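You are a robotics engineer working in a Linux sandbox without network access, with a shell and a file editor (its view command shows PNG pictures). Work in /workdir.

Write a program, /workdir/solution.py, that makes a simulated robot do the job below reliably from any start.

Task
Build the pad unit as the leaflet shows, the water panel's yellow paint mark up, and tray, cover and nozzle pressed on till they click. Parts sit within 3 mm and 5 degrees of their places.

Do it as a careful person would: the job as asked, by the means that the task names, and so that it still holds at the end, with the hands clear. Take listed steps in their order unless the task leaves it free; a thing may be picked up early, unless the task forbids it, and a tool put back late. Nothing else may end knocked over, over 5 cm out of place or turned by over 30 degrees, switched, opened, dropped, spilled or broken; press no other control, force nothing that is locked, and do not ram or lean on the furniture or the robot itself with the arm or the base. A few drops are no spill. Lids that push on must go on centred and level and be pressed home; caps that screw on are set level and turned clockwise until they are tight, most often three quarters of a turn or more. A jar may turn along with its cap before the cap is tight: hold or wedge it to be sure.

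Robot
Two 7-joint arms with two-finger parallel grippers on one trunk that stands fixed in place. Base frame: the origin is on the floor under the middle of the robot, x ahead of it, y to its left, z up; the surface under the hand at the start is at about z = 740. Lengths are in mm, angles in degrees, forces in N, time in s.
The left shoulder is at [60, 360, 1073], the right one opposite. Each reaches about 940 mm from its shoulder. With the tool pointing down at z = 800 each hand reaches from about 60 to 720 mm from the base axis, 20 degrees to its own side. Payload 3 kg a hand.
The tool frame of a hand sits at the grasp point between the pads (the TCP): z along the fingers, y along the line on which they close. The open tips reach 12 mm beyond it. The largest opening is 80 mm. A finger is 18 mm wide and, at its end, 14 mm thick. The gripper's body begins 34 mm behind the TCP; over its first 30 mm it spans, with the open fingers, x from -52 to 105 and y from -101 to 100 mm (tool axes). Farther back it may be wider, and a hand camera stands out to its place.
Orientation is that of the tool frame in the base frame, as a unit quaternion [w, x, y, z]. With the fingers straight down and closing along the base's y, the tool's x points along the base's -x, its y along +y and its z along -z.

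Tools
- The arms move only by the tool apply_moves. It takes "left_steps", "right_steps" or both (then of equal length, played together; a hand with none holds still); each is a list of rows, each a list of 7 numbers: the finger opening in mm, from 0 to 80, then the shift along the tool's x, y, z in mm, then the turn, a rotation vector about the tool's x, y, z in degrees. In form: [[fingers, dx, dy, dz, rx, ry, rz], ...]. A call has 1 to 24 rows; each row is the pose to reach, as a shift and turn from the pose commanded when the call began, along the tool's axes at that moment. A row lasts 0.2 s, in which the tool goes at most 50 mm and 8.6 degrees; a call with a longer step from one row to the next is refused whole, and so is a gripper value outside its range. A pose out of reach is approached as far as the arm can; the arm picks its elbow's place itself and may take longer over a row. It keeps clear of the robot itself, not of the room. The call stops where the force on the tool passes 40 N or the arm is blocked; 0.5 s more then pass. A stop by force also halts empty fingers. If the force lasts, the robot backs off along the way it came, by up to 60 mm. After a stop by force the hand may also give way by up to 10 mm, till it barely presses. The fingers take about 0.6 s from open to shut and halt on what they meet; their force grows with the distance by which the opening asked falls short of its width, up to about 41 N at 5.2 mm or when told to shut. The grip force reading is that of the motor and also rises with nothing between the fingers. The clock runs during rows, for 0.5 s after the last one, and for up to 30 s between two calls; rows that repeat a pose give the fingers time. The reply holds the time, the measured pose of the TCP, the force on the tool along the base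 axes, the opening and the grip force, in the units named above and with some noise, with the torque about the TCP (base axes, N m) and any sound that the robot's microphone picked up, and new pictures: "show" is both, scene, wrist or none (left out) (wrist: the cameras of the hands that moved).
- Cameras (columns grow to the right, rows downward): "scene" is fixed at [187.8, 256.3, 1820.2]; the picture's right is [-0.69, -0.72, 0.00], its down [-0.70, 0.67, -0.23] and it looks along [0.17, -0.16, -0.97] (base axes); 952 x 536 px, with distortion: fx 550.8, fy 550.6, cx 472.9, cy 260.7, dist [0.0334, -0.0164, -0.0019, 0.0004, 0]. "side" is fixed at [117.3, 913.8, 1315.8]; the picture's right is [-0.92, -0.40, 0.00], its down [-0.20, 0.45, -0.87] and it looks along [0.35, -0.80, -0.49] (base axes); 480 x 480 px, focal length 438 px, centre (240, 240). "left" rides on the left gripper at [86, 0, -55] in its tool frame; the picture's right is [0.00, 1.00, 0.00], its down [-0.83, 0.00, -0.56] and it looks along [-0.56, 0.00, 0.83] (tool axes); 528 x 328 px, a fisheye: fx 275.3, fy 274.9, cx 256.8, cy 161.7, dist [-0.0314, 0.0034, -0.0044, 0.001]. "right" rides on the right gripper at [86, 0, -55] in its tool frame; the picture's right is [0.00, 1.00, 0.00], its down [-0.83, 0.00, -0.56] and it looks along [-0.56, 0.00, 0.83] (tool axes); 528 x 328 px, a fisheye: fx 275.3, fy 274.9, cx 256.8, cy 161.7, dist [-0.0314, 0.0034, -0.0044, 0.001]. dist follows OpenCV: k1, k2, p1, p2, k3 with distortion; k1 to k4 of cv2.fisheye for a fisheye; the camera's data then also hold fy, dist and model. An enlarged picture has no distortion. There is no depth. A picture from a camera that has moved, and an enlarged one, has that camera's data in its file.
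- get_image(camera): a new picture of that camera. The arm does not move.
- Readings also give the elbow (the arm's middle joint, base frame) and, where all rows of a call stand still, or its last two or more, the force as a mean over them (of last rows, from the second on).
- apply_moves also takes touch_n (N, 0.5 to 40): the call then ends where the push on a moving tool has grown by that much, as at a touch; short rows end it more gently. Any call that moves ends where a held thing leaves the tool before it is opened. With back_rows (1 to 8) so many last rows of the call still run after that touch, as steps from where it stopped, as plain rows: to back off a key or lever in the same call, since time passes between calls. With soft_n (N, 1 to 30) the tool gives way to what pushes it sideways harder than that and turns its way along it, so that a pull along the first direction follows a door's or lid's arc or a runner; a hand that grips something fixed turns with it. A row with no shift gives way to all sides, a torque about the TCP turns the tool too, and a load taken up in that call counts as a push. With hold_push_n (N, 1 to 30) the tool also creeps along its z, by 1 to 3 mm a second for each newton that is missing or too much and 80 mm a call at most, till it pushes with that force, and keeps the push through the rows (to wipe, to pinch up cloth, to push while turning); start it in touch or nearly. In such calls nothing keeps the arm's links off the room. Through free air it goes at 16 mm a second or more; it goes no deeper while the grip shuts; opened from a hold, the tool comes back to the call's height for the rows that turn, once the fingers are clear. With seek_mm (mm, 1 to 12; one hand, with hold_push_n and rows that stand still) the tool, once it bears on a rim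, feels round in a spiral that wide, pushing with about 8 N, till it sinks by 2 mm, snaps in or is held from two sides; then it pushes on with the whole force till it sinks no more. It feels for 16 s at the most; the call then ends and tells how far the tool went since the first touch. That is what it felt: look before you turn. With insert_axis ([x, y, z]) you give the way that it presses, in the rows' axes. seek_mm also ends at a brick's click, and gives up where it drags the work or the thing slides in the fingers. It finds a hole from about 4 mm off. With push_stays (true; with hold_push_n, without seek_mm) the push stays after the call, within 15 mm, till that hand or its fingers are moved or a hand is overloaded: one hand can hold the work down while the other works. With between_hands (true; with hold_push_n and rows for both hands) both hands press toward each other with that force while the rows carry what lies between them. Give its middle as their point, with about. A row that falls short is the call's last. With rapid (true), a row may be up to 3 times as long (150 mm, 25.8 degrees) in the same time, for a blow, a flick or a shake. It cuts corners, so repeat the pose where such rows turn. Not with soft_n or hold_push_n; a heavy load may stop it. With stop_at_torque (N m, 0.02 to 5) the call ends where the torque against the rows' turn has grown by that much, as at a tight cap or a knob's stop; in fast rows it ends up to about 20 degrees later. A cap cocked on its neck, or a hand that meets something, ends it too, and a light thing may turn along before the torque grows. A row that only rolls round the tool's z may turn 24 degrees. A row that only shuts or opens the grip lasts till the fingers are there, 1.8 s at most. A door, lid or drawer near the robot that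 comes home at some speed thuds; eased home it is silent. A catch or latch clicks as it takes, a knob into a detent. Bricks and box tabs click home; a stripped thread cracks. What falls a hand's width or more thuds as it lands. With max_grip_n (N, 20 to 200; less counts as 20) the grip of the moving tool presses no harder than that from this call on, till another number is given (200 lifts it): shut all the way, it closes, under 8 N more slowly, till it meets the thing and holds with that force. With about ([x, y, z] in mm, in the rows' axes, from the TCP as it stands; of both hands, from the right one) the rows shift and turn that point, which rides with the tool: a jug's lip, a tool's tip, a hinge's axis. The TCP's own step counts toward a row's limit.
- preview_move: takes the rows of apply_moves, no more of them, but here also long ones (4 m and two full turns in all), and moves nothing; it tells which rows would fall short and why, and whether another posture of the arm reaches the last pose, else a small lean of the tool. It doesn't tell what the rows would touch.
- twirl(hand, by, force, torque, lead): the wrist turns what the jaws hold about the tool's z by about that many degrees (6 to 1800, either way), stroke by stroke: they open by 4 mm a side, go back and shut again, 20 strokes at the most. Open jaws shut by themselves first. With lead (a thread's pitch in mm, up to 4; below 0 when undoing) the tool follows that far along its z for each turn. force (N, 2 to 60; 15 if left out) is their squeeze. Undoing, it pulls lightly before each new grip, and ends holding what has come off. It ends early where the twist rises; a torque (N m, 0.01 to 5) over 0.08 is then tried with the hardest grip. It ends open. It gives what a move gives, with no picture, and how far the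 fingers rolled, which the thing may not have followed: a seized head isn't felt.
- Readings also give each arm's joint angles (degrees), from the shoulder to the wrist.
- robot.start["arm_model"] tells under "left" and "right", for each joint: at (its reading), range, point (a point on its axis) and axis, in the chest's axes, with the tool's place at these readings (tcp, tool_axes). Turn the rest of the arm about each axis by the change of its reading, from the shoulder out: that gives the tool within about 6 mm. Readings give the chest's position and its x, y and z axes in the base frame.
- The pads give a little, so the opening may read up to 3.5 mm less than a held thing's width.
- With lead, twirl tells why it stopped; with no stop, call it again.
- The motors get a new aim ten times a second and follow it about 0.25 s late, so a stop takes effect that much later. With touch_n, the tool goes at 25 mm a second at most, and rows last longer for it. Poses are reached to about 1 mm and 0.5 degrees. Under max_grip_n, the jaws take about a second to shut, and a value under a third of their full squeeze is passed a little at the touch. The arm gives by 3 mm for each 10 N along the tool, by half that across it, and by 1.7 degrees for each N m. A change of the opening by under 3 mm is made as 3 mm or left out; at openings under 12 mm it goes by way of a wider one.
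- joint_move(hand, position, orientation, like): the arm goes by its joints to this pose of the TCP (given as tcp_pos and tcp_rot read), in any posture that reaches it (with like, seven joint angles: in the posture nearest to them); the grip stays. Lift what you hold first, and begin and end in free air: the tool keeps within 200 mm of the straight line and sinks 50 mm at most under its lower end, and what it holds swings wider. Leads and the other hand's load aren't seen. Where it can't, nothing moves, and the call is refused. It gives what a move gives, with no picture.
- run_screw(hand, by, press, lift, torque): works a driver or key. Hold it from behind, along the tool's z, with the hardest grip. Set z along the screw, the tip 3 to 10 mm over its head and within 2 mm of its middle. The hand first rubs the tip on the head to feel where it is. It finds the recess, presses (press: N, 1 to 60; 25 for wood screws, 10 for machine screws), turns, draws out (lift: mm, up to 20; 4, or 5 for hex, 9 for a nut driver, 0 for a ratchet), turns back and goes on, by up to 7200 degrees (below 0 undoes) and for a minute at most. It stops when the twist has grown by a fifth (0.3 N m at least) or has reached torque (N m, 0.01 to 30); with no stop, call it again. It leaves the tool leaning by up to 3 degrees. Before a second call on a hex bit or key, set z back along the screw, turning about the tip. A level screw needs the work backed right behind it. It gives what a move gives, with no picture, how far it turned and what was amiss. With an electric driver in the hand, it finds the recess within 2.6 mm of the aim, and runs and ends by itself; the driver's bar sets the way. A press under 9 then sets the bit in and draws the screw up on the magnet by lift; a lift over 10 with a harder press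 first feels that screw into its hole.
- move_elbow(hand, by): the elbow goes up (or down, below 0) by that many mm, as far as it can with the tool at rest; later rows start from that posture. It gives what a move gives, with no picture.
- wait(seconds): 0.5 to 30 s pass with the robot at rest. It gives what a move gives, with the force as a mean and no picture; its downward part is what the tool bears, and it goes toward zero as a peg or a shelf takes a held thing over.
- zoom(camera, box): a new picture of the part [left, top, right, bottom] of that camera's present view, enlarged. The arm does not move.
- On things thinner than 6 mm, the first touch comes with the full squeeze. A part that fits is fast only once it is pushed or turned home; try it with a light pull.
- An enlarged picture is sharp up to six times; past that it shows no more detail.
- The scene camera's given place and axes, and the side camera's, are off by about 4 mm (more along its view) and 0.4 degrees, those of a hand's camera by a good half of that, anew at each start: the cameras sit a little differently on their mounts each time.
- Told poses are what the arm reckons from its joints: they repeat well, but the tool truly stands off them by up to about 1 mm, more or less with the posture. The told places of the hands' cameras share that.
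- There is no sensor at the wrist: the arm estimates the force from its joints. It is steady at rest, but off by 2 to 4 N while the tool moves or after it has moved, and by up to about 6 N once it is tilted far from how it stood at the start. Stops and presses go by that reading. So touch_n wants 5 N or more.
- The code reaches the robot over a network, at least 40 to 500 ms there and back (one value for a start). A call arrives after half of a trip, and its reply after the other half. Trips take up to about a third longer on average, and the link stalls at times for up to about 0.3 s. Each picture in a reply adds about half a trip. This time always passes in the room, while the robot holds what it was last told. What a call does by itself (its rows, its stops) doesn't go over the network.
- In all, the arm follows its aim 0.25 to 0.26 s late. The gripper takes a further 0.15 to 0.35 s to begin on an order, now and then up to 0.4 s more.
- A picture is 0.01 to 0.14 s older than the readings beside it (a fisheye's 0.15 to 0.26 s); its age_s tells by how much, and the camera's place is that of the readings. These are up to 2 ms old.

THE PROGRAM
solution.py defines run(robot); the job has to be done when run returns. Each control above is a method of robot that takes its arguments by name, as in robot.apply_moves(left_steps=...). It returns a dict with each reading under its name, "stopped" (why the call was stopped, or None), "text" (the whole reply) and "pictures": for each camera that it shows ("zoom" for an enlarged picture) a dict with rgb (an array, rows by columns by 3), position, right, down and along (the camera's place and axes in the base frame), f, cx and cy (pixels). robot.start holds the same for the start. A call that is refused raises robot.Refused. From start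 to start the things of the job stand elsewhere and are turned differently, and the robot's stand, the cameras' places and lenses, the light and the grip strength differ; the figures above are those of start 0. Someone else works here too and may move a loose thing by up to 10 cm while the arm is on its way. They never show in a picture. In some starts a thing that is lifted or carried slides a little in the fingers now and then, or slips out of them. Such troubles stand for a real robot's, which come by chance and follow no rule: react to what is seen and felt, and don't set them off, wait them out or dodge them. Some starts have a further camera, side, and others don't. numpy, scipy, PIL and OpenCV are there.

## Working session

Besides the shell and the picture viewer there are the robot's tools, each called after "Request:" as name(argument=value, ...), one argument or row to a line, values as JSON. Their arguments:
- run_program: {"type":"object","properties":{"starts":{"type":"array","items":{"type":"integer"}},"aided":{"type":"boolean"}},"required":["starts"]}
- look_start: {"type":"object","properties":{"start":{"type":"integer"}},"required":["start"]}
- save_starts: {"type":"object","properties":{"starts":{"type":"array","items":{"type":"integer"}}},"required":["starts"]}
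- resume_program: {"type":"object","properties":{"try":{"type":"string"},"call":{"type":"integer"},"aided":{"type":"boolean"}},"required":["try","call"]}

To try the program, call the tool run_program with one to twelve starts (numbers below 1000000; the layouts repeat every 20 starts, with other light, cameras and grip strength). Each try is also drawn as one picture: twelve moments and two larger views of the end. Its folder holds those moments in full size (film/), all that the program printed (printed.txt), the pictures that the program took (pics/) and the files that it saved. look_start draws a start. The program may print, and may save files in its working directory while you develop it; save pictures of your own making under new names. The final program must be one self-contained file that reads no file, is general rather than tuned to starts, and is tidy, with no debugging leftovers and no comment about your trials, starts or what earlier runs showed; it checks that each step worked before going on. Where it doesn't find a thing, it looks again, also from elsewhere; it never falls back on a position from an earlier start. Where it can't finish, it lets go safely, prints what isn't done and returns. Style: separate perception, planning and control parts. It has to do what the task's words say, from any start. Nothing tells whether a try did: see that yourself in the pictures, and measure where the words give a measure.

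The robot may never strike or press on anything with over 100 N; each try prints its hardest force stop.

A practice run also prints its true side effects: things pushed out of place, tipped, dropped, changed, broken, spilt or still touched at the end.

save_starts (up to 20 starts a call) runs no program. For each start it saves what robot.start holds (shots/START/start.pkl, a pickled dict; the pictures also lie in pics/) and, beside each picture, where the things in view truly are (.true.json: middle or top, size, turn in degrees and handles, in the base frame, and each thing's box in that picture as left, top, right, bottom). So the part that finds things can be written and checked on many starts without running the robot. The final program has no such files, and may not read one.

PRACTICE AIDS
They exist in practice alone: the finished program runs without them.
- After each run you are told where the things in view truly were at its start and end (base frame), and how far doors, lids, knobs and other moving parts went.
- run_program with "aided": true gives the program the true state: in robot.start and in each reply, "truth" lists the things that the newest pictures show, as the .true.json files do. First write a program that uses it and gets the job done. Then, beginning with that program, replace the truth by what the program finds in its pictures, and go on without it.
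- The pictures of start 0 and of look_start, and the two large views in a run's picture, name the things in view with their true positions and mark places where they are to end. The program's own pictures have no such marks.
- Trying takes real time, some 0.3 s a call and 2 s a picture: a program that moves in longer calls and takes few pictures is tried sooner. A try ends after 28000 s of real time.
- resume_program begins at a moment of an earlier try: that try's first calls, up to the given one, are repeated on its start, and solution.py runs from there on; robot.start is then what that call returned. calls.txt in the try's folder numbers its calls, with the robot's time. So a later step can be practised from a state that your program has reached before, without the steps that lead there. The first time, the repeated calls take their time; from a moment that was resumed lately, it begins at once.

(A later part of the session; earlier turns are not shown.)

```bash
cd /workdir && cat src/50_planning.py src/60_control.py
```

```text
# ==================================================================================================
# Planning
# ==================================================================================================

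LEAST_GAP = 2.0
ROOMY = 30.0          # a gap that counts as plenty
TRAVEL_GAP = 22.0     # the gap kept on the way
BACK_OFF = 80.0       # how far from a grasp the hand stops to look
HOVER = 35.0          # how far above the unit a part is lined up
SHORTLIST = 40        # how many candidates are worked out in full


@dataclass
class Plan:
    hand: object
    grasp: Grasp
    cost: float
    pick: np.ndarray             # the posture before the grasp
    source: np.ndarray = None    # where the part lay
    target: np.ndarray = None    # where the part is to go
    place: np.ndarray = None     # the posture above that place


def cheapest(plans):
    return min((plan for plan in plans if np.isfinite(plan.cost)), key=lambda plan: plan.cost, default=None)


def threading(part, grasp):
    """Poses about the unit's mouth by which a part that is held at one end goes in: first the free end,
    drawn back from its wall, then, with that end against its wall, the held one. Each sways as it does."""
    end = np.sign(grasp.tool[1, 3])
    foot = shift(0, end * part.foot[1], part.foot[2])
    stations = np.array([(5, 5, 0), (3, 5, -4), (-10, 5, -4), (-11, 3, part.play[1]), (-14, -10, part.play[1]),
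                         (-15, -15, 0)])     # the heights of the free and the held end, and how far out the free one is
    steps = []
    for first, last, count, sway in zip(stations, stations[1:], (4, 24, 5, 24, 4), (0, 3, 0, 1.8, 0)):
        for n in range(1, count + 1):
            free, held, outward = first + (last - first) * n / count
            tilt = turn(X, end * np.degrees((held - free) / (2 * part.foot[1])))
            steps.append(shift(sway * np.sin(np.pi * n / 4), -end * outward, held) @ foot @ tilt @ inv(foot))
    return steps


class Planner:
    """Finds grasps, viewpoints and routes that keep the arms clear of everything."""

    def __init__(self, world, hands):
        self.world, self.hands = world, hands

    def obstacles(self, hand, without=(), other_arm=True):
        solids = ROBOT_STAND
        if BASE in self.world:
            solids += self.world.solids((*without, hand.load)) + KEEP_OUT.at(self.world.board)
        else:
            solids += box((250, 1200), 1200, (0, BOARD_TOP + 258))
        return solids + self.other(hand).solids() if other_arm else solids

    def other(self, hand):
        return next(other for other in self.hands if other is not hand)

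    @staticmethod
    def link_clearance(arm, q, obstacles):
        """The least gap of the links from the elbow on, at each posture."""
        balls = arm.balls(q)[:, 3:].reshape(-1, 3)
        return (obstacles.distances(balls).min(0).reshape(len(q), -1) - arm.RADII[3:]).min(1)

    def clearance(self, arm, q, moving, obstacles):
        return np.minimum(obstacles.clearance(moving, arm.forward(q)[0], ROOMY), self.link_clearance(arm, q, obstacles))

    @staticmethod
    def postures(arm, tools):
        """The easiest posture for each tool pose, and its margin."""
        seeds = [arm.middle + [0, 0, 0, 0, roll, 0, 0] for roll in (-60, 60)]
        q, margin = arm.solve(np.repeat(tools, 2, 0), np.tile(seeds, (len(tools), 1)), 30, easy=True)
        best = 2 * np.arange(len(tools)) + (arm.strain(q) + 25 / margin.clip(0.1, 35)).reshape(-1, 2).argmin(1)
        return q[best], margin[best]

    def strokes(self, arm, starts, ends, openings, obstacles):
        """The cost of each straight move of the tool, and the posture to begin it in."""
        starts, ends = np.array(starts), np.array(ends)
        stations = np.array([starts + (ends - starts) * share for share in (0, 0.5, 0.8, 1)])
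        room, cost, first = np.full(len(ends), ROOMY), np.full(len(ends), np.inf), np.zeros((len(ends), 7))
        for T, opening in itertools.product(stations[::-1], np.unique(openings)):
            same = (openings == opening) & (room > LEAST_GAP)
            room[same] = np.minimum(room[same], obstacles.clearance(closing_solids(opening), T[same], ROOMY))

        def weigh(which, start):
            q, margin, gap = start, np.inf, room[which]
            for T in stations:
                q, reached = arm.solve(T[which], q, 5)
                margin, gap = np.minimum(margin, reached), np.minimum(gap, self.link_clearance(arm, q, obstacles))
            total = 20 / gap.clip(0.1) + 25 / margin.clip(0.1, 35) + arm.strain(q) / 2
            better = (gap > LEAST_GAP) & (margin > 5) & (total < cost[which])
            cost[which[better]], first[which[better]] = total[better], start[better]
            return (margin > -90) & ((gap < room[which] - 3) | (margin < 20))

        free = np.flatnonzero(room > LEAST_GAP)
        if len(free):
            q = self.postures(arm, starts[free])[0]
            cramped = weigh(free, q)
            for angle in (-30, -15, 15, 30) if cramped.any() else ():
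                weigh(free[cramped], arm.solve(starts[free[cramped]], arm.swivelled(q[cramped], angle))[0])
        return cost, first

    def grasp_costs(self, hand, grasps, places, obstacles, lift=None):
        """The cost and the first posture for each grasp (rows) at each of the part's places (columns).

        The hand comes along its fingers to take the part, or from `lift` mm above to leave it."""
        stances = [grasp.stance(lift is None) for grasp in grasps]
        ends = (np.array(places) @ np.array([tool for tool, _ in stances])[:, None]).reshape(-1, 4, 4)
        starts = ends @ shift(z=-BACK_OFF) if lift is None else shift(z=lift) @ ends
        openings = np.repeat([opening for _, opening in stances], len(places))
        cost, q = self.strokes(hand.arm, starts, ends, openings, obstacles)
        return cost.reshape(len(grasps), -1), q.reshape(len(grasps), -1, 7)

    def equal_turns(self, part):
        """The turns that make no difference to the part as it stands."""
        upright = angle_between(self.world[part][:3, 2], Z) < 10
        return [turn(Z, angle) for angle in (part.turns if upright else (0,))]

    def transfer(self, part, grasps, targets, lift):
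        """The best way to take the part from where it lies to one of the targets."""
        plans, here, turns = [], self.world[part], self.equal_turns(part)
        for hand in self.hands:
            obstacles = self.obstacles(hand, [part], other_arm=False)
            pick, before = self.grasp_costs(hand, grasps, [here @ same for same in turns], obstacles)
            pick += [[grasp.cost + max(0, -hand.side * grasp.tool[1, 3]) / 80] for grasp in grasps]
            best = np.transpose(np.unravel_index(pick.argsort(None)[:SHORTLIST], pick.shape))
            best = [(i, j) for i, j in best if np.isfinite(pick[i, j])]
            if best:
                turned = [replace(grasps[i], tool=turns[j] @ grasps[i].tool) for i, j in best]
                place, above = self.grasp_costs(hand, turned, targets, obstacles, lift)
                for (i, j), grasp, costs, postures in zip(best, turned, place, above):
                    costs = pick[i, j] + costs + np.abs(postures - before[i, j]).max(1) / 150
                    k = costs.argmin()
                    plans.append(Plan(hand, grasp, costs[k], before[i, j], here, targets[k], postures[k]))
                    plans[-1].parts = (grasp.cost, pick[i, j] - grasp.cost, costs[k] - pick[i, j])  #D
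        return cheapest(plans)

    def reach(self, part, grasps, hands, other_arm, sink=0.0):
        """The best way to put a hand to a part where it is, and then to go down with it by `sink` mm."""
        plans, place = [], self.world[part]
        for hand in hands:
            cost, q = self.grasp_costs(hand, grasps, [place], self.obstacles(hand, [part], other_arm))
            if sink:
                cost += self.grasp_costs(hand, grasps, [shift(z=-sink) @ place],
                                         self.obstacles(hand, [part], False), sink)[0]
            plans += [Plan(hand, grasp, cost[i, 0] + grasp.cost, q[i, 0]) for i, grasp in enumerate(grasps)]
        return cheapest(plans)

    def free_places(self, part, targets, lift):
        """Places on the board with room about them, from which the part is easily mounted."""
        here = self.world[part]
        heading = np.degrees(np.arctan2(-here[0, 1], here[1, 1]))
        places = np.array([shift(*apply(self.world.board, (x, y, 0))) @ turn(Z, heading + angle) @ part.rests[0]
                           for x in range(-120, 121, 40) for y in range(-360, 361, 40) for angle in range(0, 360, 45)])
        rim = box((170, 400), 600, (0, 99)).mirrored(X) + box(400, (420, 600), (0, 99)).mirrored(Y)
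        on_board = rim.at(self.world.board).clearance(part.solids, places, 20) > 10
        room = self.world.solids([part]).clearance(part.solids, places, 90) * on_board
        way = np.linalg.norm(places[:, :3, 3] - here[:3, 3], axis=1)
        places = [places[i] for i in np.argsort(way / 10 - room)[:2 * SHORTLIST] if room[i] > 15]
        if len(self.equal_turns(part)) > 8:
            return places
        cost = np.full(len(places), np.inf)
        for hand in self.hands if places else ():
            obstacles = self.obstacles(hand, [part], other_arm=False)
            mounting = self.grasp_costs(hand, part.grasps, targets, obstacles, lift)[0].min(1, keepdims=True)
            mounting += [[grasp.cost] for grasp in part.grasps]
            cost = np.minimum(cost, (self.grasp_costs(hand, part.grasps, places, obstacles)[0] + mounting).min(0))
        return [place for place, own in zip(places, cost) if own < cost.min() + 2]

    def viewpoints(self, hand, target, distances, elevations, judge, keep_clear=Solids()):
        """Postures from which the hand's camera looks at the target, the best first.

        `judge` gives the cost of a view by the camera's pose."""
        ways = [direction(heading, elevation) for heading in range(0, 360, 20) for elevation in elevations]
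        mounts = [turn(Z, roll) @ turn(X, -8) @ inv(CAMERA_MOUNT) for roll in (0, 90, 180, 270)]
        tools = np.array([pose(target + way * distance) @ axes(-way, Z) @ mount
                          for way in ways for distance in distances for mount in mounts])
        obstacles, moving = self.obstacles(hand) + keep_clear, hand.tool_solids()
        cost, q = np.full(len(tools), np.inf), np.zeros((len(tools), 7))
        free = np.flatnonzero(obstacles.clearance(moving, tools, ROOMY) > TRAVEL_GAP + 5)
        if len(free):
            q[free], margin = self.postures(hand.arm, tools[free])
            good = (margin > 8) & (self.link_clearance(hand.arm, q[free], obstacles) > TRAVEL_GAP + 5)
            cost[free] = np.where(good, 25 / margin.clip(1, 35) + hand.arm.strain(q[free]), np.inf)
        easier = 4 * np.arange(len(cost) // 4) + cost.reshape(-1, 4).argmin(1)
        easier = easier[np.isfinite(cost[easier])]
        cost = cost[easier] + [judge(tool @ CAMERA_MOUNT) for tool in tools[easier]]
        log('views', hand.name, len(easier), [(np.round((tools[easier[i]] @ CAMERA_MOUNT)[:3, 3] - target).astype(int).tolist(), round(float(judge(tools[easier[i]] @ CAMERA_MOUNT)), 1), round(float(cost[i]), 1)) for i in cost.argsort()[:3]])  #D
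        return q[easier[cost.argsort()]]

    def way_out(self, hand):
        """Where a short straight move takes the hand to be clear of things; None if it is clear."""
        obstacles, moving, here = self.obstacles(hand), hand.tool_solids(), hand.pose
        if obstacles.clearance(moving, [here], ROOMY)[0] > TRAVEL_GAP:
            return None
        back = -here[:3, 2]
        ways = unit([back, Z, back + Z, back - X, Z - X, back + hand.side * Y])
        tools = np.array([shift(*way * length) @ here for way in ways for length in np.linspace(5, BACK_OFF, 8)])
        gaps = obstacles.clearance(moving, tools, ROOMY).reshape(len(ways), -1)
        reachable = hand.arm.solve(tools[7::8], hand.joints)[1] > 0
        merit = gaps.mean(1) + 10 * gaps.min(1).clip(max=LEAST_GAP) + 100 * reachable
        merit[0] += 8
        return tools[8 * merit.argmax() + 7]

    def route(self, hand, goal):
        """Postures from the present one to the goal, with free straight lines between them."""
        arm, obstacles, moving = hand.arm, self.obstacles(hand), hand.tool_solids()
        nodes = np.array([hand.joints, goal])
        ends = arm.forward(nodes)[0][:, :3, 3]
        at_ends = self.clearance(arm, nodes, moving, obstacles)

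        def free(a, b):
            q = np.linspace(a, b, int(np.abs(a - b).max() / 2) + 3)
            away = np.linalg.norm(arm.forward(q)[0][:, None, :3, 3] - ends, axis=2)
            needed = np.minimum(TRAVEL_GAP, (at_ends - 1 - 0.2 * np.abs(at_ends) + 0.1 * away).min(1))
            return (self.clearance(arm, q, moving, obstacles) >= needed).all()

        if free(*nodes):
            return nodes
        offsets = [shift(x, y * hand.side, z) for x in (0, -90, -180) for y in (0, 140) for z in (0, 60, 140, 240, 340)]
        seeds = np.linspace(*nodes, 5)
        detours = np.array([offset @ T for T in arm.forward(seeds)[0] for offset in offsets])
        q, margin = arm.solve(detours, np.repeat(seeds, len(offsets), 0), 20)
        nodes = np.r_[nodes, q[(margin > 5) & (self.clearance(arm, q, moving, obstacles) > TRAVEL_GAP)]]
        tips = arm.forward(nodes)[0][:, :3, 3]
        length = np.linalg.norm(tips[:, None] - tips, axis=2) + 2 * np.abs(nodes[:, None] - nodes).max(2) + 40
        queue, done = [(0.0, 0.0, [0])], set()
        for _ in range(2000):
            while queue and queue[0][2][-1] in done:
                heapq.heappop(queue)
            if not queue:
                break
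            _, cost, path = heapq.heappop(queue)
            last = path[-1]
            if len(path) > 1 and not free(nodes[path[-2]], nodes[last]):
                continue
            if last == 1:
                return nodes[path]
            done.add(last)
            for n in set(range(len(nodes))) - done:
                so_far = cost + length[last, n]
                heapq.heappush(queue, (so_far + 1.5 * length[n, 1] * (n != 1), so_far, path + [n]))
        log('route', at_ends, len(nodes), len(done), np.round(nodes[:2]))  #D
        raise Refusal(f"no free way for the {hand.name} hand")


# ==================================================================================================
# Control
# ==================================================================================================

MAX_ROWS = 24
JOINT_LEG = 50.0
SIDES = {"left": 1, "right": -1}
ARM_ERROR = spread(0.7, 0.06)


class Link:
    """Makes the calls to the robot, keeps its latest readings and tells the world of them."""

    def __init__(self, robot, world):
        self.robot, self.world = robot, world
        self.readings, self.postures = {}, {}
        self.at_rest = True
        self._take_in(robot.start)

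    def call(self, name, **arguments):
        try:
            reply = getattr(self.robot, name)(**arguments)
        except self.robot.Refused as refusal:
            raise Refusal(f"{name} was refused: {refusal}") from refusal
        self.at_rest = name in ("wait", "zoom")
        self._take_in(reply)
        dev_call(self, name, arguments, reply)  #D
        return reply

    def _take_in(self, reply):
        self.readings.update(reply)
        for side in SIDES:
            w, x, y, z = self.readings[f"{side}_tcp_rot"]
            told = pose(self.readings[f"{side}_tcp_pos"], Rotation.from_quat([x, y, z, w]).as_matrix())
            self.world.local[f"{side} as told"] = told
            posture = np.array(self.readings[f"{side}_joint angles"])
            if side in self.postures:
                self.world.fade(f"{side} tool", np.exp(-np.abs(posture - self.postures[side]).max() / 70), pose(), ARM_ERROR)
            else:
                self.world.place(f"{side} tool", pose(), ARM_ERROR, f"{side} as told")
            self.postures[side] = posture


class Hand:
    """Moves one arm and its gripper, and keeps track of what it holds."""

    def __init__(self, link, world, name):
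        self.link, self.world, self.name = link, world, name
        self.side, self.tool = SIDES[name], f"{name} tool"
        self.arm = Arm(link.readings, name)
        self.command, self.opening = self.told, min(self.width, 80.0)
        self.load = self.grasp = self.grip_width = None
        self.clicked = False

    def _reading(self, name):
        return np.array(self.link.readings[f"{self.name}_{name}"], float)

    @property
    def told(self):
        return self.world[f"{self.name} as told"]

    @property
    def pose(self):
        return self.world[self.tool]

    @property
    def aim(self):
        """Where the tool has been sent; friction in the joints keeps it a little off that."""
        return self.command @ self.world.local[self.tool]

    @property
    def held(self):
        """The load's pose in the tool's axes."""
        return self.world.local[self.load]

    @property
    def joints(self):
        return self._reading("joint angles")

    @property
    def width(self):
        return float(self._reading("width"))

    def tool_solids(self):
        """The gripper and its load, in the tool's axes."""
        solids = gripper_solids(self.width)
        return solids + self.load.solids.at(self.held) if self.load else solids

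    def solids(self):
        """The gripper and the arm, where they are now."""
        balls = [pose(middle) for middle in self.arm.balls(self.joints[None])[0]]
        return gripper_solids(self.width).at(self.pose) + Solids(balls, np.outer(self.arm.RADII, [0.9] * 3))

    def _move(self, name, commands, **arguments):
        """Makes a call that goes through these commanded poses. Tells whether a touch ended it."""
        reply = self.link.call(name, **arguments)
        stopped = reply["stopped"] or ""
        self.clicked |= any(line.startswith("heard") and ("snap" in line or "click" in line)
                            for line in reply["text"].splitlines())
        if stopped:
            passed = [between(a, b, share) for a, b in zip([self.command, *commands], commands)
                      for share in np.linspace(0, 1, 9)]
            commands = [min(passed, key=lambda T: apart(T, self.told)[0])]
        self.command = commands[-1] if np.less(apart(commands[-1], self.told), (3, 1.5)).all() else self.told
        if self.command is not commands[-1]: log('aim reset', self.name, name, np.round(twist(inv(commands[-1]) @ self.told), 1))  #D
        if self.load and ("left the tool" in stopped or self.width < self.grip_width - 5):
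            lost, self.load = self.load, None
            self.world.carry(lost, BASE)
            raise Slip(lost)
        if stopped and "as much as was asked" not in stopped:
            raise Trouble(f"the {self.name} hand was stopped: {stopped}")
        return bool(stopped)

    def _rows(self, openings, commands, **options):
        rows = [[float(opening), *map(float, twist(inv(self.command) @ T))] for opening, T in zip(openings, commands)]
        return self._move("apply_moves", commands, **{f"{self.name}_steps": rows}, **options)

    def play(self, poses, **options):
        """Goes through these poses, one to a row. Tells whether a touch ended the move."""
        commands = np.array(poses) @ inv(self.world.local[self.tool])
        for first in range(0, len(commands), MAX_ROWS):
            chunk = list(commands[first:first + MAX_ROWS])
            if self._rows([self.opening] * len(chunk), chunk, **options):
                return True
            distance, angle = apart(self.told, chunk[-1])
            if distance > 15 or angle > 6:
                raise Trouble(f"the {self.name} hand fell {distance:.0f} mm and {angle:.0f} degrees short")
        return False

    def follow(self, route):
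        """Goes by the joints from posture to posture, in legs short enough to stay on the way."""
        t0 = DEV['t']  #D
        for a, b in zip(route, route[1:]):
            for q in np.linspace(a, b, int(np.abs(a - b).max() / JOINT_LEG) + 2)[1:]:
                tool = self.arm.forward(q[None])[0][0]
                x, y, z, w = Rotation.from_matrix(tool[:3, :3]).as_quat().tolist()
                self._move("joint_move", [tool], hand=self.name, position=tool[:3, 3].tolist(),
                           orientation=[w, x, y, z], like=q.tolist())
                if np.abs(np.diff(self.arm.balls(np.array([q, self.joints])), axis=0)).max() > 30:
                    raise Trouble(f"the {self.name} arm did not get where it was sent")
        log('follow', self.name, len(route), '%.1fs' % (DEV['t'] - t0), np.abs(route[0] - route[-1]).max().round(), 'want', np.round(route[-1]).astype(int), 'off', np.abs(self.joints - route[-1]).max().round(1))  #D

    def line(self, target, pace=0.3):
        """Goes straight to a pose, gathering and losing speed gently; pace 1 is the fastest."""
        distance, angle = apart(self.aim, target)
        count = int(np.ceil(max(distance / 45, angle / 7.5) / pace)) + 3
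        speed = np.minimum(np.minimum(np.arange(1, count + 1), np.arange(count, 0, -1)), 4)
        self.play([between(self.aim, target, share) for share in np.cumsum(speed) / speed.sum()])

    def feel(self, targets, force, step=4.0):
        """Goes straight from target to target until it is pushed back. Tells whether it was."""
        poses = []
        for a, b in zip([self.aim, *targets], targets):
            distance, angle = apart(a, b)
            count = max(int(np.ceil(max(distance, 4 * angle) / step)), 1)
            poses += [between(a, b, n / count) for n in range(1, count + 1)]
        return self.play(poses, touch_n=force)

    def set_fingers(self, opening):
        if opening == 0 or abs(opening - self.width) > 1.5:
            self.opening = opening
            self._rows([opening] * 3, [self.command] * 3)

    def grip(self, part, grasp):
        """Closes on a part, gently at first, and checks by the width that it is between the pads."""
        openings = [*np.arange(self.width - 4, max(grasp.width + 2, 12), -4.0), 0, 0, 0]
        self.opening = 0
        self._rows(openings, [self.command] * len(openings))
        log('grip', self.name, part.name, self.width, self._reading('grasp_force'), self._reading('wrist_force'))  #D
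        if not (grasp.width - 4 if grasp.exact else 1) < self.width < grasp.width + 3:
            width = self.width
            self.set_fingers(grasp.opening)
            raise Trouble(f"the fingers closed to {width:.0f} mm on the {part.name}")
        self.load, self.grasp, self.grip_width = part, grasp, self.width
        self.world.carry(part, self.tool)

    def release(self):
        if self.world.carrier[self.load] == self.tool:
            self.world.carry(self.load, BASE)
        self.load = None
        self.set_fingers(self.grasp.opening)
```

```bash
cd /workdir && cat src/70_job.py dev/devtail.py dev/tour.py dev/rp.py dev/sf.py dev/tomo.py dev/f1.py
```

```text
# ==================================================================================================
# The job
# ==================================================================================================

ATTEMPTS = 8          # at each part
HAND_OVER = 112.0     # how far above its seat the panel changes hands
AWKWARD = 11.0        # the cost of a plan from which on the part is first moved to a better place
TOUCH, PRESS = 8.0, 30.0
CAMERAS = (*SIDES, "scene")


class Job:
    def __init__(self, robot):
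        self.world = World()
        self.link = Link(robot, self.world)
        self.hands = [Hand(self.link, self.world, name) for name in SIDES]
        self.planner = Planner(self.world, self.hands)
        self.eyes = Eyes(self.link, self.world, self.hands)
        self.plan = None         # by which the part in hand was picked up
        self.failures = 0        # at putting it in

    @property
    def holder(self):
        return next((hand for hand in self.hands if hand.load), None)

    # ---- Moving about ----

    def travel(self, hand, tool, near=None):
        """Takes the hand through free air to a tool pose, in a posture near the given one."""
        q, margin = self.planner.postures(hand.arm, tool[None]) if near is None else hand.arm.solve(tool[None], near)
        if margin[0] < 0:
            raise Trouble(f"the {hand.name} hand cannot reach there")
        if apart(hand.pose, tool)[0] > 4 or np.abs(hand.joints - q[0]).max() > 30:
            hand.follow(self.planner.route(hand, q[0]))

    def travel_to_any(self, hand, postures):
        """Takes the hand to the first of these postures that it can get to. Tells whether it did."""
        for q in postures[:4]:
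            try:
                hand.follow(self.planner.route(hand, q))
                return True
            except Refusal as refusal:
                log('refusal', refusal)  #D
                continue
        return False

    def withdraw(self, hand):
        target = self.planner.way_out(hand)
        if target is not None:
            hand.line(target)

    def park(self, hand):
        self.travel(hand, shift(400, 540 * hand.side, 1200) @ DOWN)
        hand.set_fingers(80)

    def park_both(self):
        """Parks the hands, the one that is farther over on its own side first."""
        for hand in sorted(self.hands, key=lambda hand: -hand.side * hand.pose[1, 3]):
            self.park(hand)

    # ---- Finding the parts ----

    def get_ready(self):
        for hand in self.hands:
            hand.line(shift(z=max(0, 1150 - hand.aim[2, 3])) @ hand.aim, 0.5)
        self.park_both()
        for hand in self.hands:
            self.eyes.calibrate(hand)
        if not self.eyes.find_base("scene"):
            raise Trouble("the base was not found")
        self.eyes.survey("scene", ORDER)
        self.eyes.register()

    def search(self, wanted):
        """Looks for all loose parts with the scene camera, and for those not known with the hands' cameras."""
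        self.park_both()
        loose = [part for part in ORDER if part not in self.world.mounted]
        self.eyes.survey("scene", loose)
        for x, y in ((-60, -200), (-60, 200), (60, -300), (60, 300), (-100, 0), (120, 0)):
            missing = [part for part in loose if part not in self.world]
            if not missing:
                return
            spot = apply(self.world.board, (x, y, 0))
            hand = self.hands[int(spot[1] < 0)]
            self.park(self.planner.other(hand))
            views = self.planner.viewpoints(hand, spot, (330, 400, 480), (65, 85), lambda view: view[2, 2] * 20)
            if self.travel_to_any(hand, views):
                self.eyes.survey(hand.name, missing)
        if wanted not in self.world:
            raise Trouble(f"the {wanted.name} was not found")

    # ---- Picking up and putting down ----

    def stays_put(self, hand, part, tolerance):
        """Looks at a part that the hand is about to grasp. Tells whether it is where it was."""
        before = self.world[part]
        if self.eyes.survey(hand.name, [part]):
            self.world.forget(part)
            raise Trouble(f"the {part.name} is no longer where it was")
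        if len(self.planner.equal_turns(part)) > 8:
            self.world.local[part] = inv(self.world[BASE]) @ pose(self.world[part][:3, 3], before[:3, :3])
        corners = part.solids.corners
        moved = np.linalg.norm(apply(self.world[part], corners) - apply(before, corners), axis=1).max()
        log('moved by %.1f' % moved)  #D
        return moved < tolerance

    def approach(self, hand, tool, opening):
        hand.set_fingers(opening)
        hand.line(tool @ shift(z=-45))
        if hand.feel([tool], TOUCH):
            raise Trouble("the fingers met something on the way to a part")

    def pick(self, part, plan):
        """Picks a part up from the board. Gives up, and tells so, if it has been moved meanwhile."""
        hand, grasp = plan.hand, plan.grasp
        stance, opening = grasp.stance(True)
        self.park(self.planner.other(hand))
        hand.set_fingers(80)
        self.travel(hand, self.world[part] @ stance @ shift(z=-BACK_OFF), plan.pick)
        if not self.stays_put(hand, part, 8):
            return False
        self.approach(hand, self.world[part] @ stance, opening)
        if not self.stays_put(hand, part, 4):
            self.withdraw(hand)
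            return False
        hand.line(self.world[part] @ stance)
        self.plan, self.failures = replace(plan, source=self.world[part]), 0
        hand.grip(part, grasp)
        self.world.place(part, inv(grasp.tool), spread(0, 0), hand.tool)
        self.world.loosen([part], spread((1, 0.5, 1), (0.7, 1, 0.7)), hand.pose)
        hand.line(shift(z=10) @ hand.aim)
        hand.line(hand.aim @ shift(z=10 - BACK_OFF))
        self.eyes.inspect([hand.name], part, SLIP, hand.pose, in_unit=False)
        return True

    def let_go(self, hand):
        hand.release()
        hand.line(hand.aim @ shift(z=-BACK_OFF))

    def put_down(self, hand, place, near=None):
        part = hand.load
        self.travel(hand, shift(z=60) @ place @ inv(hand.held), near)
        self.eyes.inspect([hand.name], part, SLIP, hand.pose, in_unit=False)
        hand.line(shift(z=12) @ place @ inv(hand.held))
        hand.feel([shift(z=-20) @ hand.aim], 6, 2)
        self.let_go(hand)
        self.world.suppose(part, place, flat(2, 2) + REST_ERROR)

    def take(self, part):
        """Picks a part up in a grasp that serves to mount it, after moving it to a better place if need be."""
        moves = 0
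        for _ in range(6):
            stop = HAND_OVER if part.second_grasps else 0
            seats = [shift(z=stop) @ self.world.seat(part) @ turn(Z, angle) for angle in part.turns]
            lift = part.depth - stop + HOVER
            plan, aside = self.planner.transfer(part, part.grasps, seats, lift), None
            dev_plan('plan', part, plan)  #D
            if part.spare_grasps and (not plan or (plan.cost > AWKWARD and not moves)):
                places = self.planner.free_places(part, seats, lift)
                aside = places and self.planner.transfer(part, part.spare_grasps, places, 60)
                dev_plan('aside', part, aside)  #D
            if aside and (not plan or aside.cost < plan.cost - 1):
                if self.pick(part, aside):
                    self.put_down(aside.hand, aside.target, aside.place)
                    self.stays_put(aside.hand, part, 0)
                    moves += 1
            elif not plan:
                raise Trouble(f"there is no room to grasp the {part.name}")
            elif self.pick(part, plan):
                return
        raise Trouble(f"the {part.name} could not be picked up")

    # ---- Mounting ----

    def holding(self, hand, height, deviation=pose()):
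        """The tool's pose that holds the load at this height over its seat."""
        seat = nearest_turn(hand.load, self.world.seat(hand.load), self.plan.target)
        return shift(z=height) @ seat @ deviation @ inv(hand.held)

    def post_watch(self, hand):
        """Takes the other hand to where its camera best shows how the load stands to the unit."""
        part, helper = hand.load, self.planner.other(hand)
        down = shift(z=-min(self.world.feet_offsets(part)[:, 2].mean(), 200))
        swept = hand.solids().at(down) + hand.solids().at(shift(*-BACK_OFF * hand.pose[:3, 2]) @ down)
        mouth = apply(self.world.seat(part), (0, 0, part.depth + part.foot[2]))
        doubt = self.eyes.judge_of_views(hand, helper)
        helper.set_fingers(80)
        views = self.planner.viewpoints(helper, mouth, np.array([150, 210, 290]) + 0.7 * part.foot[1], (8, 28, 48, 65),
                                        lambda view: 12 * doubt(view), swept)
        self.travel_to_any(helper, views)

    def watch(self, hand):
        """Looks at how the load stands to the unit."""
        if not self.eyes.inspect(CAMERAS, hand.load, SLIP, hand.pose):
            raise Trouble(f"the {hand.load.name} cannot be seen in the {hand.name} hand")
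        dev_state(self, hand.load)  #D

    def line_up(self, hand, height):
        """Lowers the load to this height over its seat, and sees to it that it is in line there."""
        for _ in range(3):
            now = max(self.world.feet_offsets(hand.load)[:, 2].mean(), height)
            if hand.feel([self.holding(hand, now), self.holding(hand, height)], TOUCH):
                raise Trouble(f"the {hand.load.name} met something on its way down")
            self.watch(hand)
            if np.less(apart(hand.aim, self.holding(hand, height)), (2, 1)).all():
                return
        raise Trouble(f"the {hand.load.name} could not be lined up")

    def thread(self, hand):
        """Enters a load that is held by one end, and sees to it that both ends have gone in."""
        part = hand.load
        path = [self.holding(hand, part.depth, step) for step in threading(part, hand.grasp)]
        if hand.feel(path, TOUCH):
            raise Trouble(f"the {part.name} met something as it went in")
        self.watch(hand)
        if self.world.feet_offsets(part)[:, 2].max() > part.depth - 7:
            raise Trouble(f"an end of the {part.name} has not gone in")

    def hand_over(self, hand):
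        """Lets the other hand take the load, which stands in the unit, by its upper edge."""
        part, helper = hand.load, self.planner.other(hand)
        self.line_up(hand, HAND_OVER)
        plan = self.planner.reach(part, part.second_grasps, [helper], True, HAND_OVER)
        dev_plan('second', part, plan)  #D
        if not plan:
            raise Trouble(f"the {part.name} cannot be handed over")
        self.travel(helper, self.world[part] @ plan.grasp.tool @ shift(z=-BACK_OFF), plan.pick)
        self.watch(hand)
        self.approach(helper, self.world[part] @ plan.grasp.tool, plan.grasp.opening)
        helper.grip(part, plan.grasp)
        self.let_go(hand)
        self.world.loosen([part], spread(1, 0.5), helper.pose)

    def lower(self, hand):
        """Lowers the load onto its seat, and presses it home if it is to click."""
        part = hand.load
        hand.clicked = False
        now = self.world.feet_offsets(part)[:, 2].mean()
        touched = hand.feel([self.holding(hand, now)] * 2 + [self.holding(hand, -7)], TOUCH, 2)
        height = self.world.feet_offsets(part)[:, 2].mean()
        log('down', touched, np.round(self.world.feet_offsets(part).mean(0), 1), hand.clicked, hand._reading('wrist_force'))  #D
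        if not hand.clicked and height > min(7, part.depth - 3):
            raise Trouble(f"the {part.name} stuck {height:.0f} mm above its seat")
        if part.clicks and not hand.clicked:
            hand.feel([shift(z=-25) @ hand.aim], PRESS, 1.1)
            log('press', np.round(self.world.feet_offsets(part).mean(0), 1), hand.clicked, hand._reading('wrist_force'))  #D
        if not hand.clicked:
            self.watch(hand)
            if self.world.feet_offsets(part)[:, 2].max() > min(7, part.depth - 3):
                raise Trouble(f"the {part.name} has not gone down to its seat")

    def insert(self):
        """Takes the part in hand into the unit and lets go of it there."""
        hand = self.holder
        part = hand.load
        if not hand.grasp.second:
            self.travel(hand, self.holding(hand, part.depth + HOVER), self.plan.place)
            self.eyes.inspect([hand.name], part, SLIP, hand.pose)
            self.post_watch(hand)
            self.watch(hand)
            self.line_up(hand, part.depth + 5)
            if abs(hand.grasp.tool[1, 3]) > 100:
                self.thread(hand)
            elif part.depth > 30:
                self.line_up(hand, part.depth - 15)
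            if part.second_grasps:
                self.hand_over(hand)
                hand = self.holder
        if hand.grasp.second:
            self.post_watch(hand)
            self.watch(hand)
            self.line_up(hand, 15)
        self.lower(hand)
        self.let_go(hand)
        return hand.clicked

    def mount(self, part):
        if not self.holder:
            self.search(part)
            self.take(part)
        clicked = self.insert()
        seen = self.eyes.inspect(CAMERAS, part, spread(2, 1), self.world[part])
        dev_state(self, part, 'FINAL', seen, clicked)  #D
        if part.clicks and not clicked:
            raise Trouble(f"the {part.name} did not click")
        self.world.note_mounted(part)

    # ---- Getting over trouble ----

    def recover(self, trouble):
        """Gets the hands clear."""
        for hand in self.hands:
            part = hand.load
            offsets = self.world.feet_offsets(part) if part else None
            if part and np.abs(offsets[:, :2]).max() < 60:
                height = 25 if hand.grasp.second else part.depth + HOVER
                hand.line(shift(z=max(0, height - offsets[:, 2].min())) @ hand.aim, 0.15)
            else:
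                if not part and hand.opening == 0:
                    hand.set_fingers(hand.grasp.opening)
                self.withdraw(hand)
        if isinstance(trouble, Slip):
            self.park_both()
            self.world.forget(trouble.part)

    def persist(self, step, *arguments):
        """Does a step, and after any trouble gets the hands clear and does it again."""
        trouble = None
        for _ in range(ATTEMPTS):
            try:
                if trouble:
                    self.recover(trouble)
                return step(*arguments)
            except Trouble as new_trouble:
                trouble = new_trouble
                print(f"Trouble: {trouble}.")
                log('TROUBLE', trouble)  #D
        raise trouble

    def run(self):
        self.persist(self.get_ready)
        for part in ORDER:
            self.persist(self.mount, part)
        self.park_both()


def run(robot):
    Job(robot).run()

import pickle, time, traceback
np.set_printoptions(suppress=True, linewidth=200, precision=2)
DEV={'calls':[],'fits':[],'n':0,'t':0,'truth':{}}
LOG=open('log.txt','w')
def log(*a): print('%3d %5.0f'%(DEV['n'],DEV['t']),*a,flush=True,file=LOG)
NAMES={'drain strainer':STRAINER,'short pad frame':FRAME,'small water panel':PANEL,'black water tray':TRAY,'splash cover':COVER,'feed nozzle':NOZZLE,'drain base':BASE}
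def dev_call(link,name,args,reply):
    DEV['n']+=1; DEV['t']=link.readings.get('time',0)
    if name=='zoom':
        reply['pictures']['zoom']['n']=DEV['n']
        for t in reply.get('truth',[]):
            if t['name'] in NAMES: DEV['truth'][NAMES[t['name']]]=(DEV['n'],t)
    if name not in('zoom','wait'):
        DEV['calls'].append((DEV['n'],name,args,{k:v for k,v in reply.items() if k not in('pictures','text','truth')}))
        extra=[l for l in reply['text'].split('\n') if not l.startswith(('time','left_','right_','chest','left joints','right joints')) and 'as much as was asked' not in l]
        if extra: log('TEXT',[l[:300] for l in extra])
_pi=Picture.__init__
def _init(self,data,*a): _pi(self,data,*a); self.n=data.get('n')
Picture.__init__=_init
def dev_name(k): return getattr(k,'name',k)
def dev_world(W): return dict(local={dev_name(k):v for k,v in W.local.items()},carrier={dev_name(k):dev_name(v) for k,v in W.carrier.items()},slot={dev_name(k):v for k,v in W.slot.items() if k in W or dev_name(k)!='pads'},covariance=W.covariance.astype(np.float32),mounted=[p.name for p in W.mounted])
CENTRE={BASE:52,STRAINER:12,FRAME:135.5,PANEL:0,TRAY:-25.5,COVER:-14.5,NOZZLE:7}
def dev_truth(W,part):
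    if part not in DEV['truth'] or DEV['n']-DEV['truth'][part][0]>8: return ''
    t=DEV['truth'][part][1]; return ' T-B%s y%s t%s'%(np.round(np.array(t['centre'])-apply(W[part],[0,0,CENTRE[part]]),1),t['yaw'],t['tilt'])
def dev_fit(eyes,tag,W,pictures,parts,trial,support,share):
    DEV['fits'].append(dict(tag=tag,pics=[(p.n,p.camera,p.screens.poses.astype(np.float32),p.screens.half) for p in pictures],parts=[p.name for p in parts],prior=dev_world(W),post=dev_world(trial),support={p.name:v for p,v in support.items()},widths={h.name:h.width for h in eyes.hands}))
    log('#%d'%(len(DEV['fits'])-1),tag,''.join(p.camera[0] for p in pictures),'; '.join('%s %.2f/%s d%.1f/%.1f%s'%(p.name,support[p],share.get(p.name,[0]*3)[2] if support[p] else '',*apart(W[p],trial[p]),dev_truth(trial,p)) for p in parts))
def dev_plan(tag,part,plan): log(tag,part.name,plan and (plan.hand.name,'%.1f'%plan.cost,np.round(twist(plan.grasp.tool)),plan.grasp.opening,np.round(plan.pick),None if plan.target is None else np.round(plan.target[:3,3])))
def dev_state(job,part,*more):
    W=job.world; log('  >',*more,part.name,'off',np.round(twist(inv(W.nearest_seat(part))@W[part]),1),'doubt',W.doubt(part,SUPPORT[part],apply(W[part],part.feet)),
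        *[('slid',np.round(twist(h.held@h.grasp.tool),1)) for h in job.hands if h.load is part])
_run=run
def run(robot):
    t=time.process_time()
    try: _run(robot)
    except Exception as e: traceback.print_exc(file=LOG); print('EXC',repr(e))
    log('cpu',time.process_time()-t)
    pickle.dump(dict(calls=DEV['calls'],fits=DEV['fits'],start={k:v for k,v in robot.start.items() if k!='pictures'}),open('dev.pkl','wb'))

def tour(job):
    W=job.world
    for hand in job.hands:
        job.park_both()
        for zc,dist,els in ((300,(170,230),(0,20,45,70)),(70,(230,300),(12,30,50))):
            target=apply(W[BASE],(0,hand.side*50,zc))
            qs=job.planner.viewpoints(hand,target,dist,els,lambda v:0)
            if not len(qs): continue
            eyes=(hand.arm.forward(qs)[0]@CAMERA_MOUNT)[:,:3,3]; ways=unit(eyes-target); pick=[0]
            while len(pick)<min(6,len(qs)): pick.append(int((ways@ways[pick].T).max(1).argmin()))
            pick.sort(key=lambda i:np.arctan2(ways[i,1]*hand.side,-ways[i,0]))
            for i in pick:
                try:
                    if not job.travel_to_any(hand,qs[i:i+1]): continue
                except Trouble as t: log('T',t); continue
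                F=W[FRAME]
                regs=[box(60,170,(-50,60)).at(F)]+[box(36,(e*105,e*150),z).at(F) for e in(-1,1) for z in((255,295),(-10,60))]+[box(36,(-70,70),(-25,25)).at(F)]
                pics=[]
                for r in regs:
                    px=job.eyes.pixels(hand.name,r.middle[None,:3,3])[0][0]
                    if (px>5).all() and (px<job.eyes.size(hand.name)-5).all(): pics.append(job.eyes.picture(hand.name,job.eyes.frame(hand.name,r.corners,2)))
                if pics: job.eyes.track(pics,[BASE]); DEV['fits'][-1]['tag']='tour'
def _jobrun(self):
    self.persist(self.get_ready)
    for part in ORDER[:2]: self.persist(self.mount,part)
    tour(self)
Job.run=_jobrun
# replay tools
exec(open('/workdir/dev/pl.py').read())
def key(k): return PARTS.get(k,k)
def load_world(d):
    W=World(); W.local={key(k):v for k,v in d['local'].items() if k!='pads'}; W.carrier={key(k):key(v) for k,v in d['carrier'].items()}; W.slot={key(k):v for k,v in d['slot'].items()}
    W.covariance=d['covariance'].astype(float); W.mounted=[PARTS[p] for p in d['mounted']]; return W
_D={}
def run_data(run):
    if run not in _D: _D[run]=pickle.load(open(f'runs/{run}/dev.pkl','rb'))
    return _D[run]
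_P={}
def _pics(run):
    if run not in _P:
        calls=[int(l.split()[0]) for l in open(f'runs/{run}/calls.txt') if l.split()[-1]=='zoom']
        files=sorted(glob.glob(f'runs/{run}/pics/*_zoom.png'),key=lambda f:int(os.path.basename(f).split('_')[0]))
        if len(calls)!=len(files): print('calls',len(calls),'files',len(files))
        _P[run]={n:f[:-4] for n,f in zip(calls,files)}
    return _P[run]
def load_pic(run,n,cam,poses,half):
    f=_pics(run)[n]; c=json.load(open(f+'.json')); c['rgb']=cv2.imread(f+'.png')[...,::-1].copy()
    p=Picture(c,cam,Solids(poses.astype(float),half)); p.n=n; p.told=cam_pose(c); return p
def load_fit(run,i):
    F=run_data(run)['fits'][i]
    return load_world(F['prior']),load_world(F['post']),[load_pic(run,*p) for p in F['pics']],[PARTS[p] for p in F['parts']]
# sf.py run fit[:pic,pic] ... [-c cols] [-k scale] [-r refit] [-g gamma]
exec(open('/workdir/dev/rp.py').read())
import argparse; A=argparse.ArgumentParser(); A.add_argument('run'); A.add_argument('fits',nargs='+'); A.add_argument('-c',type=int,default=2); A.add_argument('-k',type=float,default=1.); A.add_argument('-r',action='store_true'); A.add_argument('-p',action='store_true'); A.add_argument('-n',action='store_true'); A.add_argument('-g',type=float,default=.7); a=A.parse_args()
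ims=[]
for spec in a.fits:
    i,_,sel=spec.partition(':'); W,T,pics,parts=load_fit(a.run,int(i))
    if a.r:
        T,sup=fit(W,pics,parts); print(i,{p.name:(round(float(v),2),twist(inv(W[p])@T[p])) for p,v in sup.items()})
    for j,p in enumerate(pics):
        if not sel or str(j) in sel.split(','):
            im=overlay(p,W if a.p else T,[] if a.n else parts,a.k*528/max(p.size)*(1.4 if p.camera=='scene' else 1),a.g); ims.append(label(im,f'#{i}:{j} {p.camera} n{p.n} f{p.f:.0f}'))
sheet(ims,a.c)
exec(open('/workdir/dev/pl.py').read())
S=[s for s in run_shots('019_start7') if s['cam']!='scene']
cams,P=pickle.load(open('/tmp/bundle_cam.pkl','rb'))
W=World()
for k,T in P.items(): W.place(PARTS[k],T,spread(0,0))
PICS=[]
for s in S:
    p=Picture(s['pic'],'c',s['screens']); g=cv2.GaussianBlur(p.logs,(0,0),1.0).mean(2)
    gy,gx=np.gradient(g); PICS.append((s,p,cams[s['name']],np.dstack([gx,gy]).astype(np.float32))); p.logs=None
def tomo(part,fn,U,V,ts,minscale=1.6,selfocc=True):
    "fn(u,v,t)->point in part frame; lines run along t"
    uu,vv=np.meshgrid(U,V); acc=np.zeros(uu.shape); n=np.zeros(uu.shape); T=W[part]
    others=sum((o.outline.body.at(W[o]) for o in W.parts if o is not part),box(1,1,1))
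    body=part.outline.body.at(T); seen={}
    for s,p,C,G in PICS:
        a=np.zeros(uu.shape); m=np.zeros(uu.shape)
        for t in ts:
            c=apply(T,np.array(fn(np.mean(U),np.mean(V),t),float))
            loc=apply(inv(C),c); sc=p.f/loc[2]
            if loc[2]<0 or sc<minscale or not p.shows(p.project(C,c),-30): continue
            A=apply(T,np.stack(np.broadcast_arrays(*fn(uu,vv,t)),-1)); B=apply(T,np.stack(np.broadcast_arrays(*fn(uu,vv,t+.1)),-1))
            pa,pb=p.project(C,A),p.project(C,B); nr=unit(pb-pa)[...,::-1]*[-1,1]
            ok=p.shows(pa,2)
            sub=A[::4,::4].reshape(-1,3); hid=(others+s['screens']).hide(C[:3,3],sub)
            if selfocc: hid|=body.hide(C[:3,3],sub+unit(C[:3,3]-sub)*4)
            hid=np.kron(hid.reshape(A[::4,::4].shape[:2]),np.ones((4,4),bool))[:uu.shape[0],:uu.shape[1]]
            ok&=~hid
            g=np.abs((look_up(G,pa)*nr).sum(-1))*min(sc,4)/2
            a+=ok*g/(g+.04); m+=ok
        if m.max()>0:
            key=tuple(np.round(C[:3,3]/5)); x=seen.setdefault(key,[0,0]); x[0]=x[0]+a; x[1]=x[1]+m
    for a,m in seen.values():
        w=np.minimum(m/3,1); acc+=w*a/np.maximum(m,1); n+=w
    return acc/(n+3)
def show(items,cols,k=8):
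    ims=[]
    for (title,part,fn,u,v,ts,*kw) in items:
        U=np.arange(*u,.25); V=np.arange(*v,.25); im=tomo(part,fn,U,V,ts,**(kw[0] if kw else {}))
        lo=np.percentile(im,30); g=cv2.applyColorMap((255*((im-lo)/(im.max()-lo+1e-9)).clip(0,1)).astype(np.uint8)[::-1],cv2.COLORMAP_INFERNO)
        g=cv2.resize(g,None,fx=k/4,fy=k/4,interpolation=cv2.INTER_LINEAR); g=cv2.copyMakeBorder(g,18,18,34,4,0)
        for x in range(int(np.ceil(U[0]/5)*5),int(U[-1])+1,5):
            px=int(34+(x-U[0]+.125)*k); cv2.line(g,(px,g.shape[0]-22),(px,g.shape[0]-16),(255,255,255)); 
            if x%10==0: cv2.putText(g,str(x),(px-12,g.shape[0]-4),0,.38,(255,255,255))
        for y in range(int(np.ceil(V[0]/5)*5),int(V[-1])+1,5):
            py=int(18+(V[-1]-y+.125)*k); cv2.line(g,(30,py),(38,py),(255,255,255)); cv2.putText(g,str(y),(1,py+4),0,.38,(255,255,255))
        ims.append(label(g,title))
        pk=(im==ndimage.maximum_filter(im,9))&(im>np.percentile(im,96)); 
        print(title,[(float(U[j]),float(V[i]),round(float(im[i,j]),2)) for i,j in sorted(zip(*np.nonzero(pk)),key=lambda ij:-im[ij])[:14]])
    sheet(ims,cols)
ay=lambda u,v,t:(u,t,v); ax_=lambda u,v,t:(t,u,v); az=lambda u,v,t:(u,v,t)
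def rz(x=0,y=0): return lambda u,v,t:(x+u*np.cos(t/10),y+u*np.sin(t/10),v)
ROUND=np.arange(0,62.8,2.6)
exec(open('/workdir/dev/rp.py').read())
import collections
# frame pinned at its seat height; residuals per edge
acc=collections.defaultdict(list)
for run in ('021_start24','021_start27'):
    D=run_data(run)
    for i,F in enumerate(D['fits']):
        if F['tag']!='track' or 'frame' not in F['parts'] or not (F['support'].get('frame',0)>.3): continue
        W,T,pics,parts=load_fit(run,i)
        if T.carrier[FRAME] is not BASE or abs(T.local[FRAME][2,2])<.9 or T.local[FRAME][2,3]>52: continue
        if PANEL in parts and T.carrier[PANEL] is not BASE: parts=[FRAME,BASE]
        b=T[BASE]; yaw=np.degrees(np.arctan2(b[1,0],b[0,0]))
        T.place(BASE,shift(b[0,3],b[1,3],752)@turn(Z,yaw),spread((1,1,.01),(0,0,.2)))
        T.place(FRAME,FRAME.seat,spread((.7,1.2,ZS:=float(sys.argv[1])),(.02,.02,.25)),BASE)
        for k in ('left tool','right tool'): T.covariance[T.slot[k],T.slot[k]]+=spread(.5,.06)
        T2,sup=fit(T,pics,[FRAME,BASE])
        print(run,i,{p.name:round(float(v),2) for p,v in sup.items()},twist(T2.local[FRAME]))
        for pic in pics:
            part=FRAME
            r=read_edges(T2,pic,part,T2.covariance*0+np.eye(len(T2.covariance))*.02)
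            if r is None: continue
            d=r.debug; ways=d[:,8:11]; pt=d[:,11:14]; sc=np.linalg.norm(ways,axis=1)
            pcs,edge=part.outline.pieces(apply(inv(T2[part]),T2[pic.camera][:3,3]))
            for n in range(len(sc)):
                if sc[n]<2: continue
                e=pcs[edge==d[n,0]]; dv=np.abs(unit(e[-1,-1]-e[0,0])); w=ways[n]/sc[n]
                m=e.reshape(-1,3).mean(0); sg=np.r_[np.sign(pt[n,:2]+1e-6),1]; w=w*sg
                k=int(np.abs(w).argmax()); s=np.sign(w[k]); w=w*s
                ky=('xyz'[dv.argmax()],*[round(float(v),1) for v in np.delete(np.r_[np.abs(m[:2]),m[2]],dv.argmax())],bool(d[n,1]),tuple(np.round(w*3)/3+0))
                acc[ky].append([(s*p/sc[n],st) for p,st in zip(r.peaks[n],r.strengths[n]) if st>0])
for k,v in sorted(acc.items()):
    if len(v)<10: continue
    h=np.zeros(25)
    for one in v:
        for p,st in one:
            if abs(p)<6: h[int(round(p*2))+12]+=st
    print(k[:4],np.round(k[4],1),len(v),' '.join('%2d'%(20*x/len(v)) if x/len(v)>.05 else ' .' for x in h))
```

```bash
cd /workdir && export OMP_NUM_THREADS=1 && cat dev/pl.py | head -70 && grep -n "tour" runs/023_start20/log.txt
```

```text
# perception lab
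import sys,glob,pickle,json,os,time
os.chdir('/workdir')
DEV={}
def log(*a): print(*a)
for f in sorted(glob.glob('src/*.py')):
    if os.path.basename(f)<'45': exec(compile(open(f).read(),f,'exec'))
np.set_printoptions(suppress=True,precision=2,linewidth=200)
PARTS={p.name:p for p in (BASE,*ORDER)}
NAMES={'drain strainer':STRAINER,'short pad frame':FRAME,'small water panel':PANEL,'black water tray':TRAY,'splash cover':COVER,'feed nozzle':NOZZLE,'drain base':BASE}
def truth_pose(part,t):
    x,y,z=t['centre']; R=turn(Z,t['yaw']+90)
    if part is BASE: return shift(x,y,752)@R
    if part is STRAINER: return shift(x,y,752)
    if part is PANEL: return shift(x,y,752)@part.rests[0]
    off=0
    return shift(x,y,752)@R@shift(off)@part.rests[0]
def start_truth(n):
    T={}
    for f in glob.glob(f'/workdir/shots/{n%20}/pics/*.true.json'):
        for t in json.load(open(f))['things']:
            if t['name'] in NAMES: T[NAMES[t['name']]]=truth_pose(NAMES[t['name']],t)
    return T
def cam_pose(c): return pose(c['position'],np.column_stack([c['right'],c['down'],c['along']]))
def grown(S,by): return Solids(S.poses,S.half+by)
def old_shots():
    "close-ups of start 7 with nothing moved"
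    out=[]
    for f in sorted(glob.glob('runs/00[345]_start7/pics/*_zoom.png')):
        c=json.load(open(f[:-4]+'.json')); c['rgb']=cv2.imread(f)[...,::-1].copy(); C=cam_pose(c)
        scr=grown(gripper_solids(80),2).at(C@inv(CAMERA_MOUNT)) if C[2,3]<1300 else box(1,1,1)
        out.append(dict(name=f[5:8]+'/'+os.path.basename(f)[:3],pic=c,screens=scr,poses=start_truth(7),held=None,tag='',cam='hand' if C[2,3]<1300 else 'scene'))
    return out
def run_shots(run):
    D=pickle.load(open(f'runs/{run}/dev.pkl','rb')); arms={h:Arm(D['start'],h) for h in('left','right')}; out=[]
    for i,s in enumerate(D['shots']):
        scr=box(1,1,1); held=None
        for h,(T,q,w,load) in s['hands'].items():
            scr=scr+grown(gripper_solids(w),2).at(T)
            if h!=s['cam']: scr=scr+Solids([pose(m) for m in arms[h].balls(q[None])[0]],np.outer(Arm.RADII,[.9]*3))
            if load: held=PARTS[load]
        out.append(dict(s,name=f'{run}/{i}',screens=scr,poses={PARTS[k]:T for k,T in s['poses'].items()},held=held))
    return out
def overlay(pic,trial,parts,k=1.,gamma=.7,marks=True):
    im=(255*(pic.rgb[...,::-1]/255.)**gamma).astype(np.uint8); im=cv2.resize(im,None,fx=k,fy=k,interpolation=cv2.INTER_CUBIC)
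    for part in parts:
        r=read_edges(trial,pic,part,trial.covariance*0)
        if r is None: continue
        o=r.odds(np.zeros(len(r.width)),r.width).sum(1); view=trial[pic.camera]
        pcs=visible_pieces(trial,part,view[:3,3],pic.screens)[0]; px=pic.project(view,pcs)
        for d,oo in zip(r.debug,o):
            j=np.argmin(np.linalg.norm(px[:,0]-d[2:4],axis=1)+np.linalg.norm(px[:,-1]-d[4:6],axis=1))
            col=((0,255,0) if d[1] else (255,255,0)) if oo>1 else (0,0,255)
            for p in px[j][1::3] if not marks else px[j][[2,5,6,9]]: cv2.circle(im,tuple(np.round(((p+.5)*k-.5)*16).astype(int).tolist()),10,col,-1,cv2.LINE_AA,4)
    return im
def sheet(ims,cols,out='v/m.png'):
    h=max(i.shape[0] for i in ims); w=max(i.shape[1] for i in ims); ims=[cv2.copyMakeBorder(i,0,h-i.shape[0],0,w-i.shape[1],0) for i in ims]
    while len(ims)%cols: ims.append(np.zeros_like(ims[0]))
    cv2.imwrite(out,np.vstack([np.hstack(ims[i:i+cols]) for i in range(0,len(ims),cols)]))
def label(im,t): cv2.putText(im,t,(3,14),0,.45,(0,255,255),1); return im
def single(s,parts,cam=(1.5,.25),part_sd=(.4,.3)):
    W=World()
    for p,T in s['poses'].items(): W.place(p,T,spread(*part_sd) if p is not s['held'] else spread(1.5,1))
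    W.place('cam',cam_pose(s['pic']),spread(*cam) if s['cam']!='scene' else spread(4,.4)); pic=Picture(s['pic'],'cam',s['screens'])
    trial,sup=fit(W,[pic],[p for p in parts if p in W])
    return W,pic,trial,sup
```

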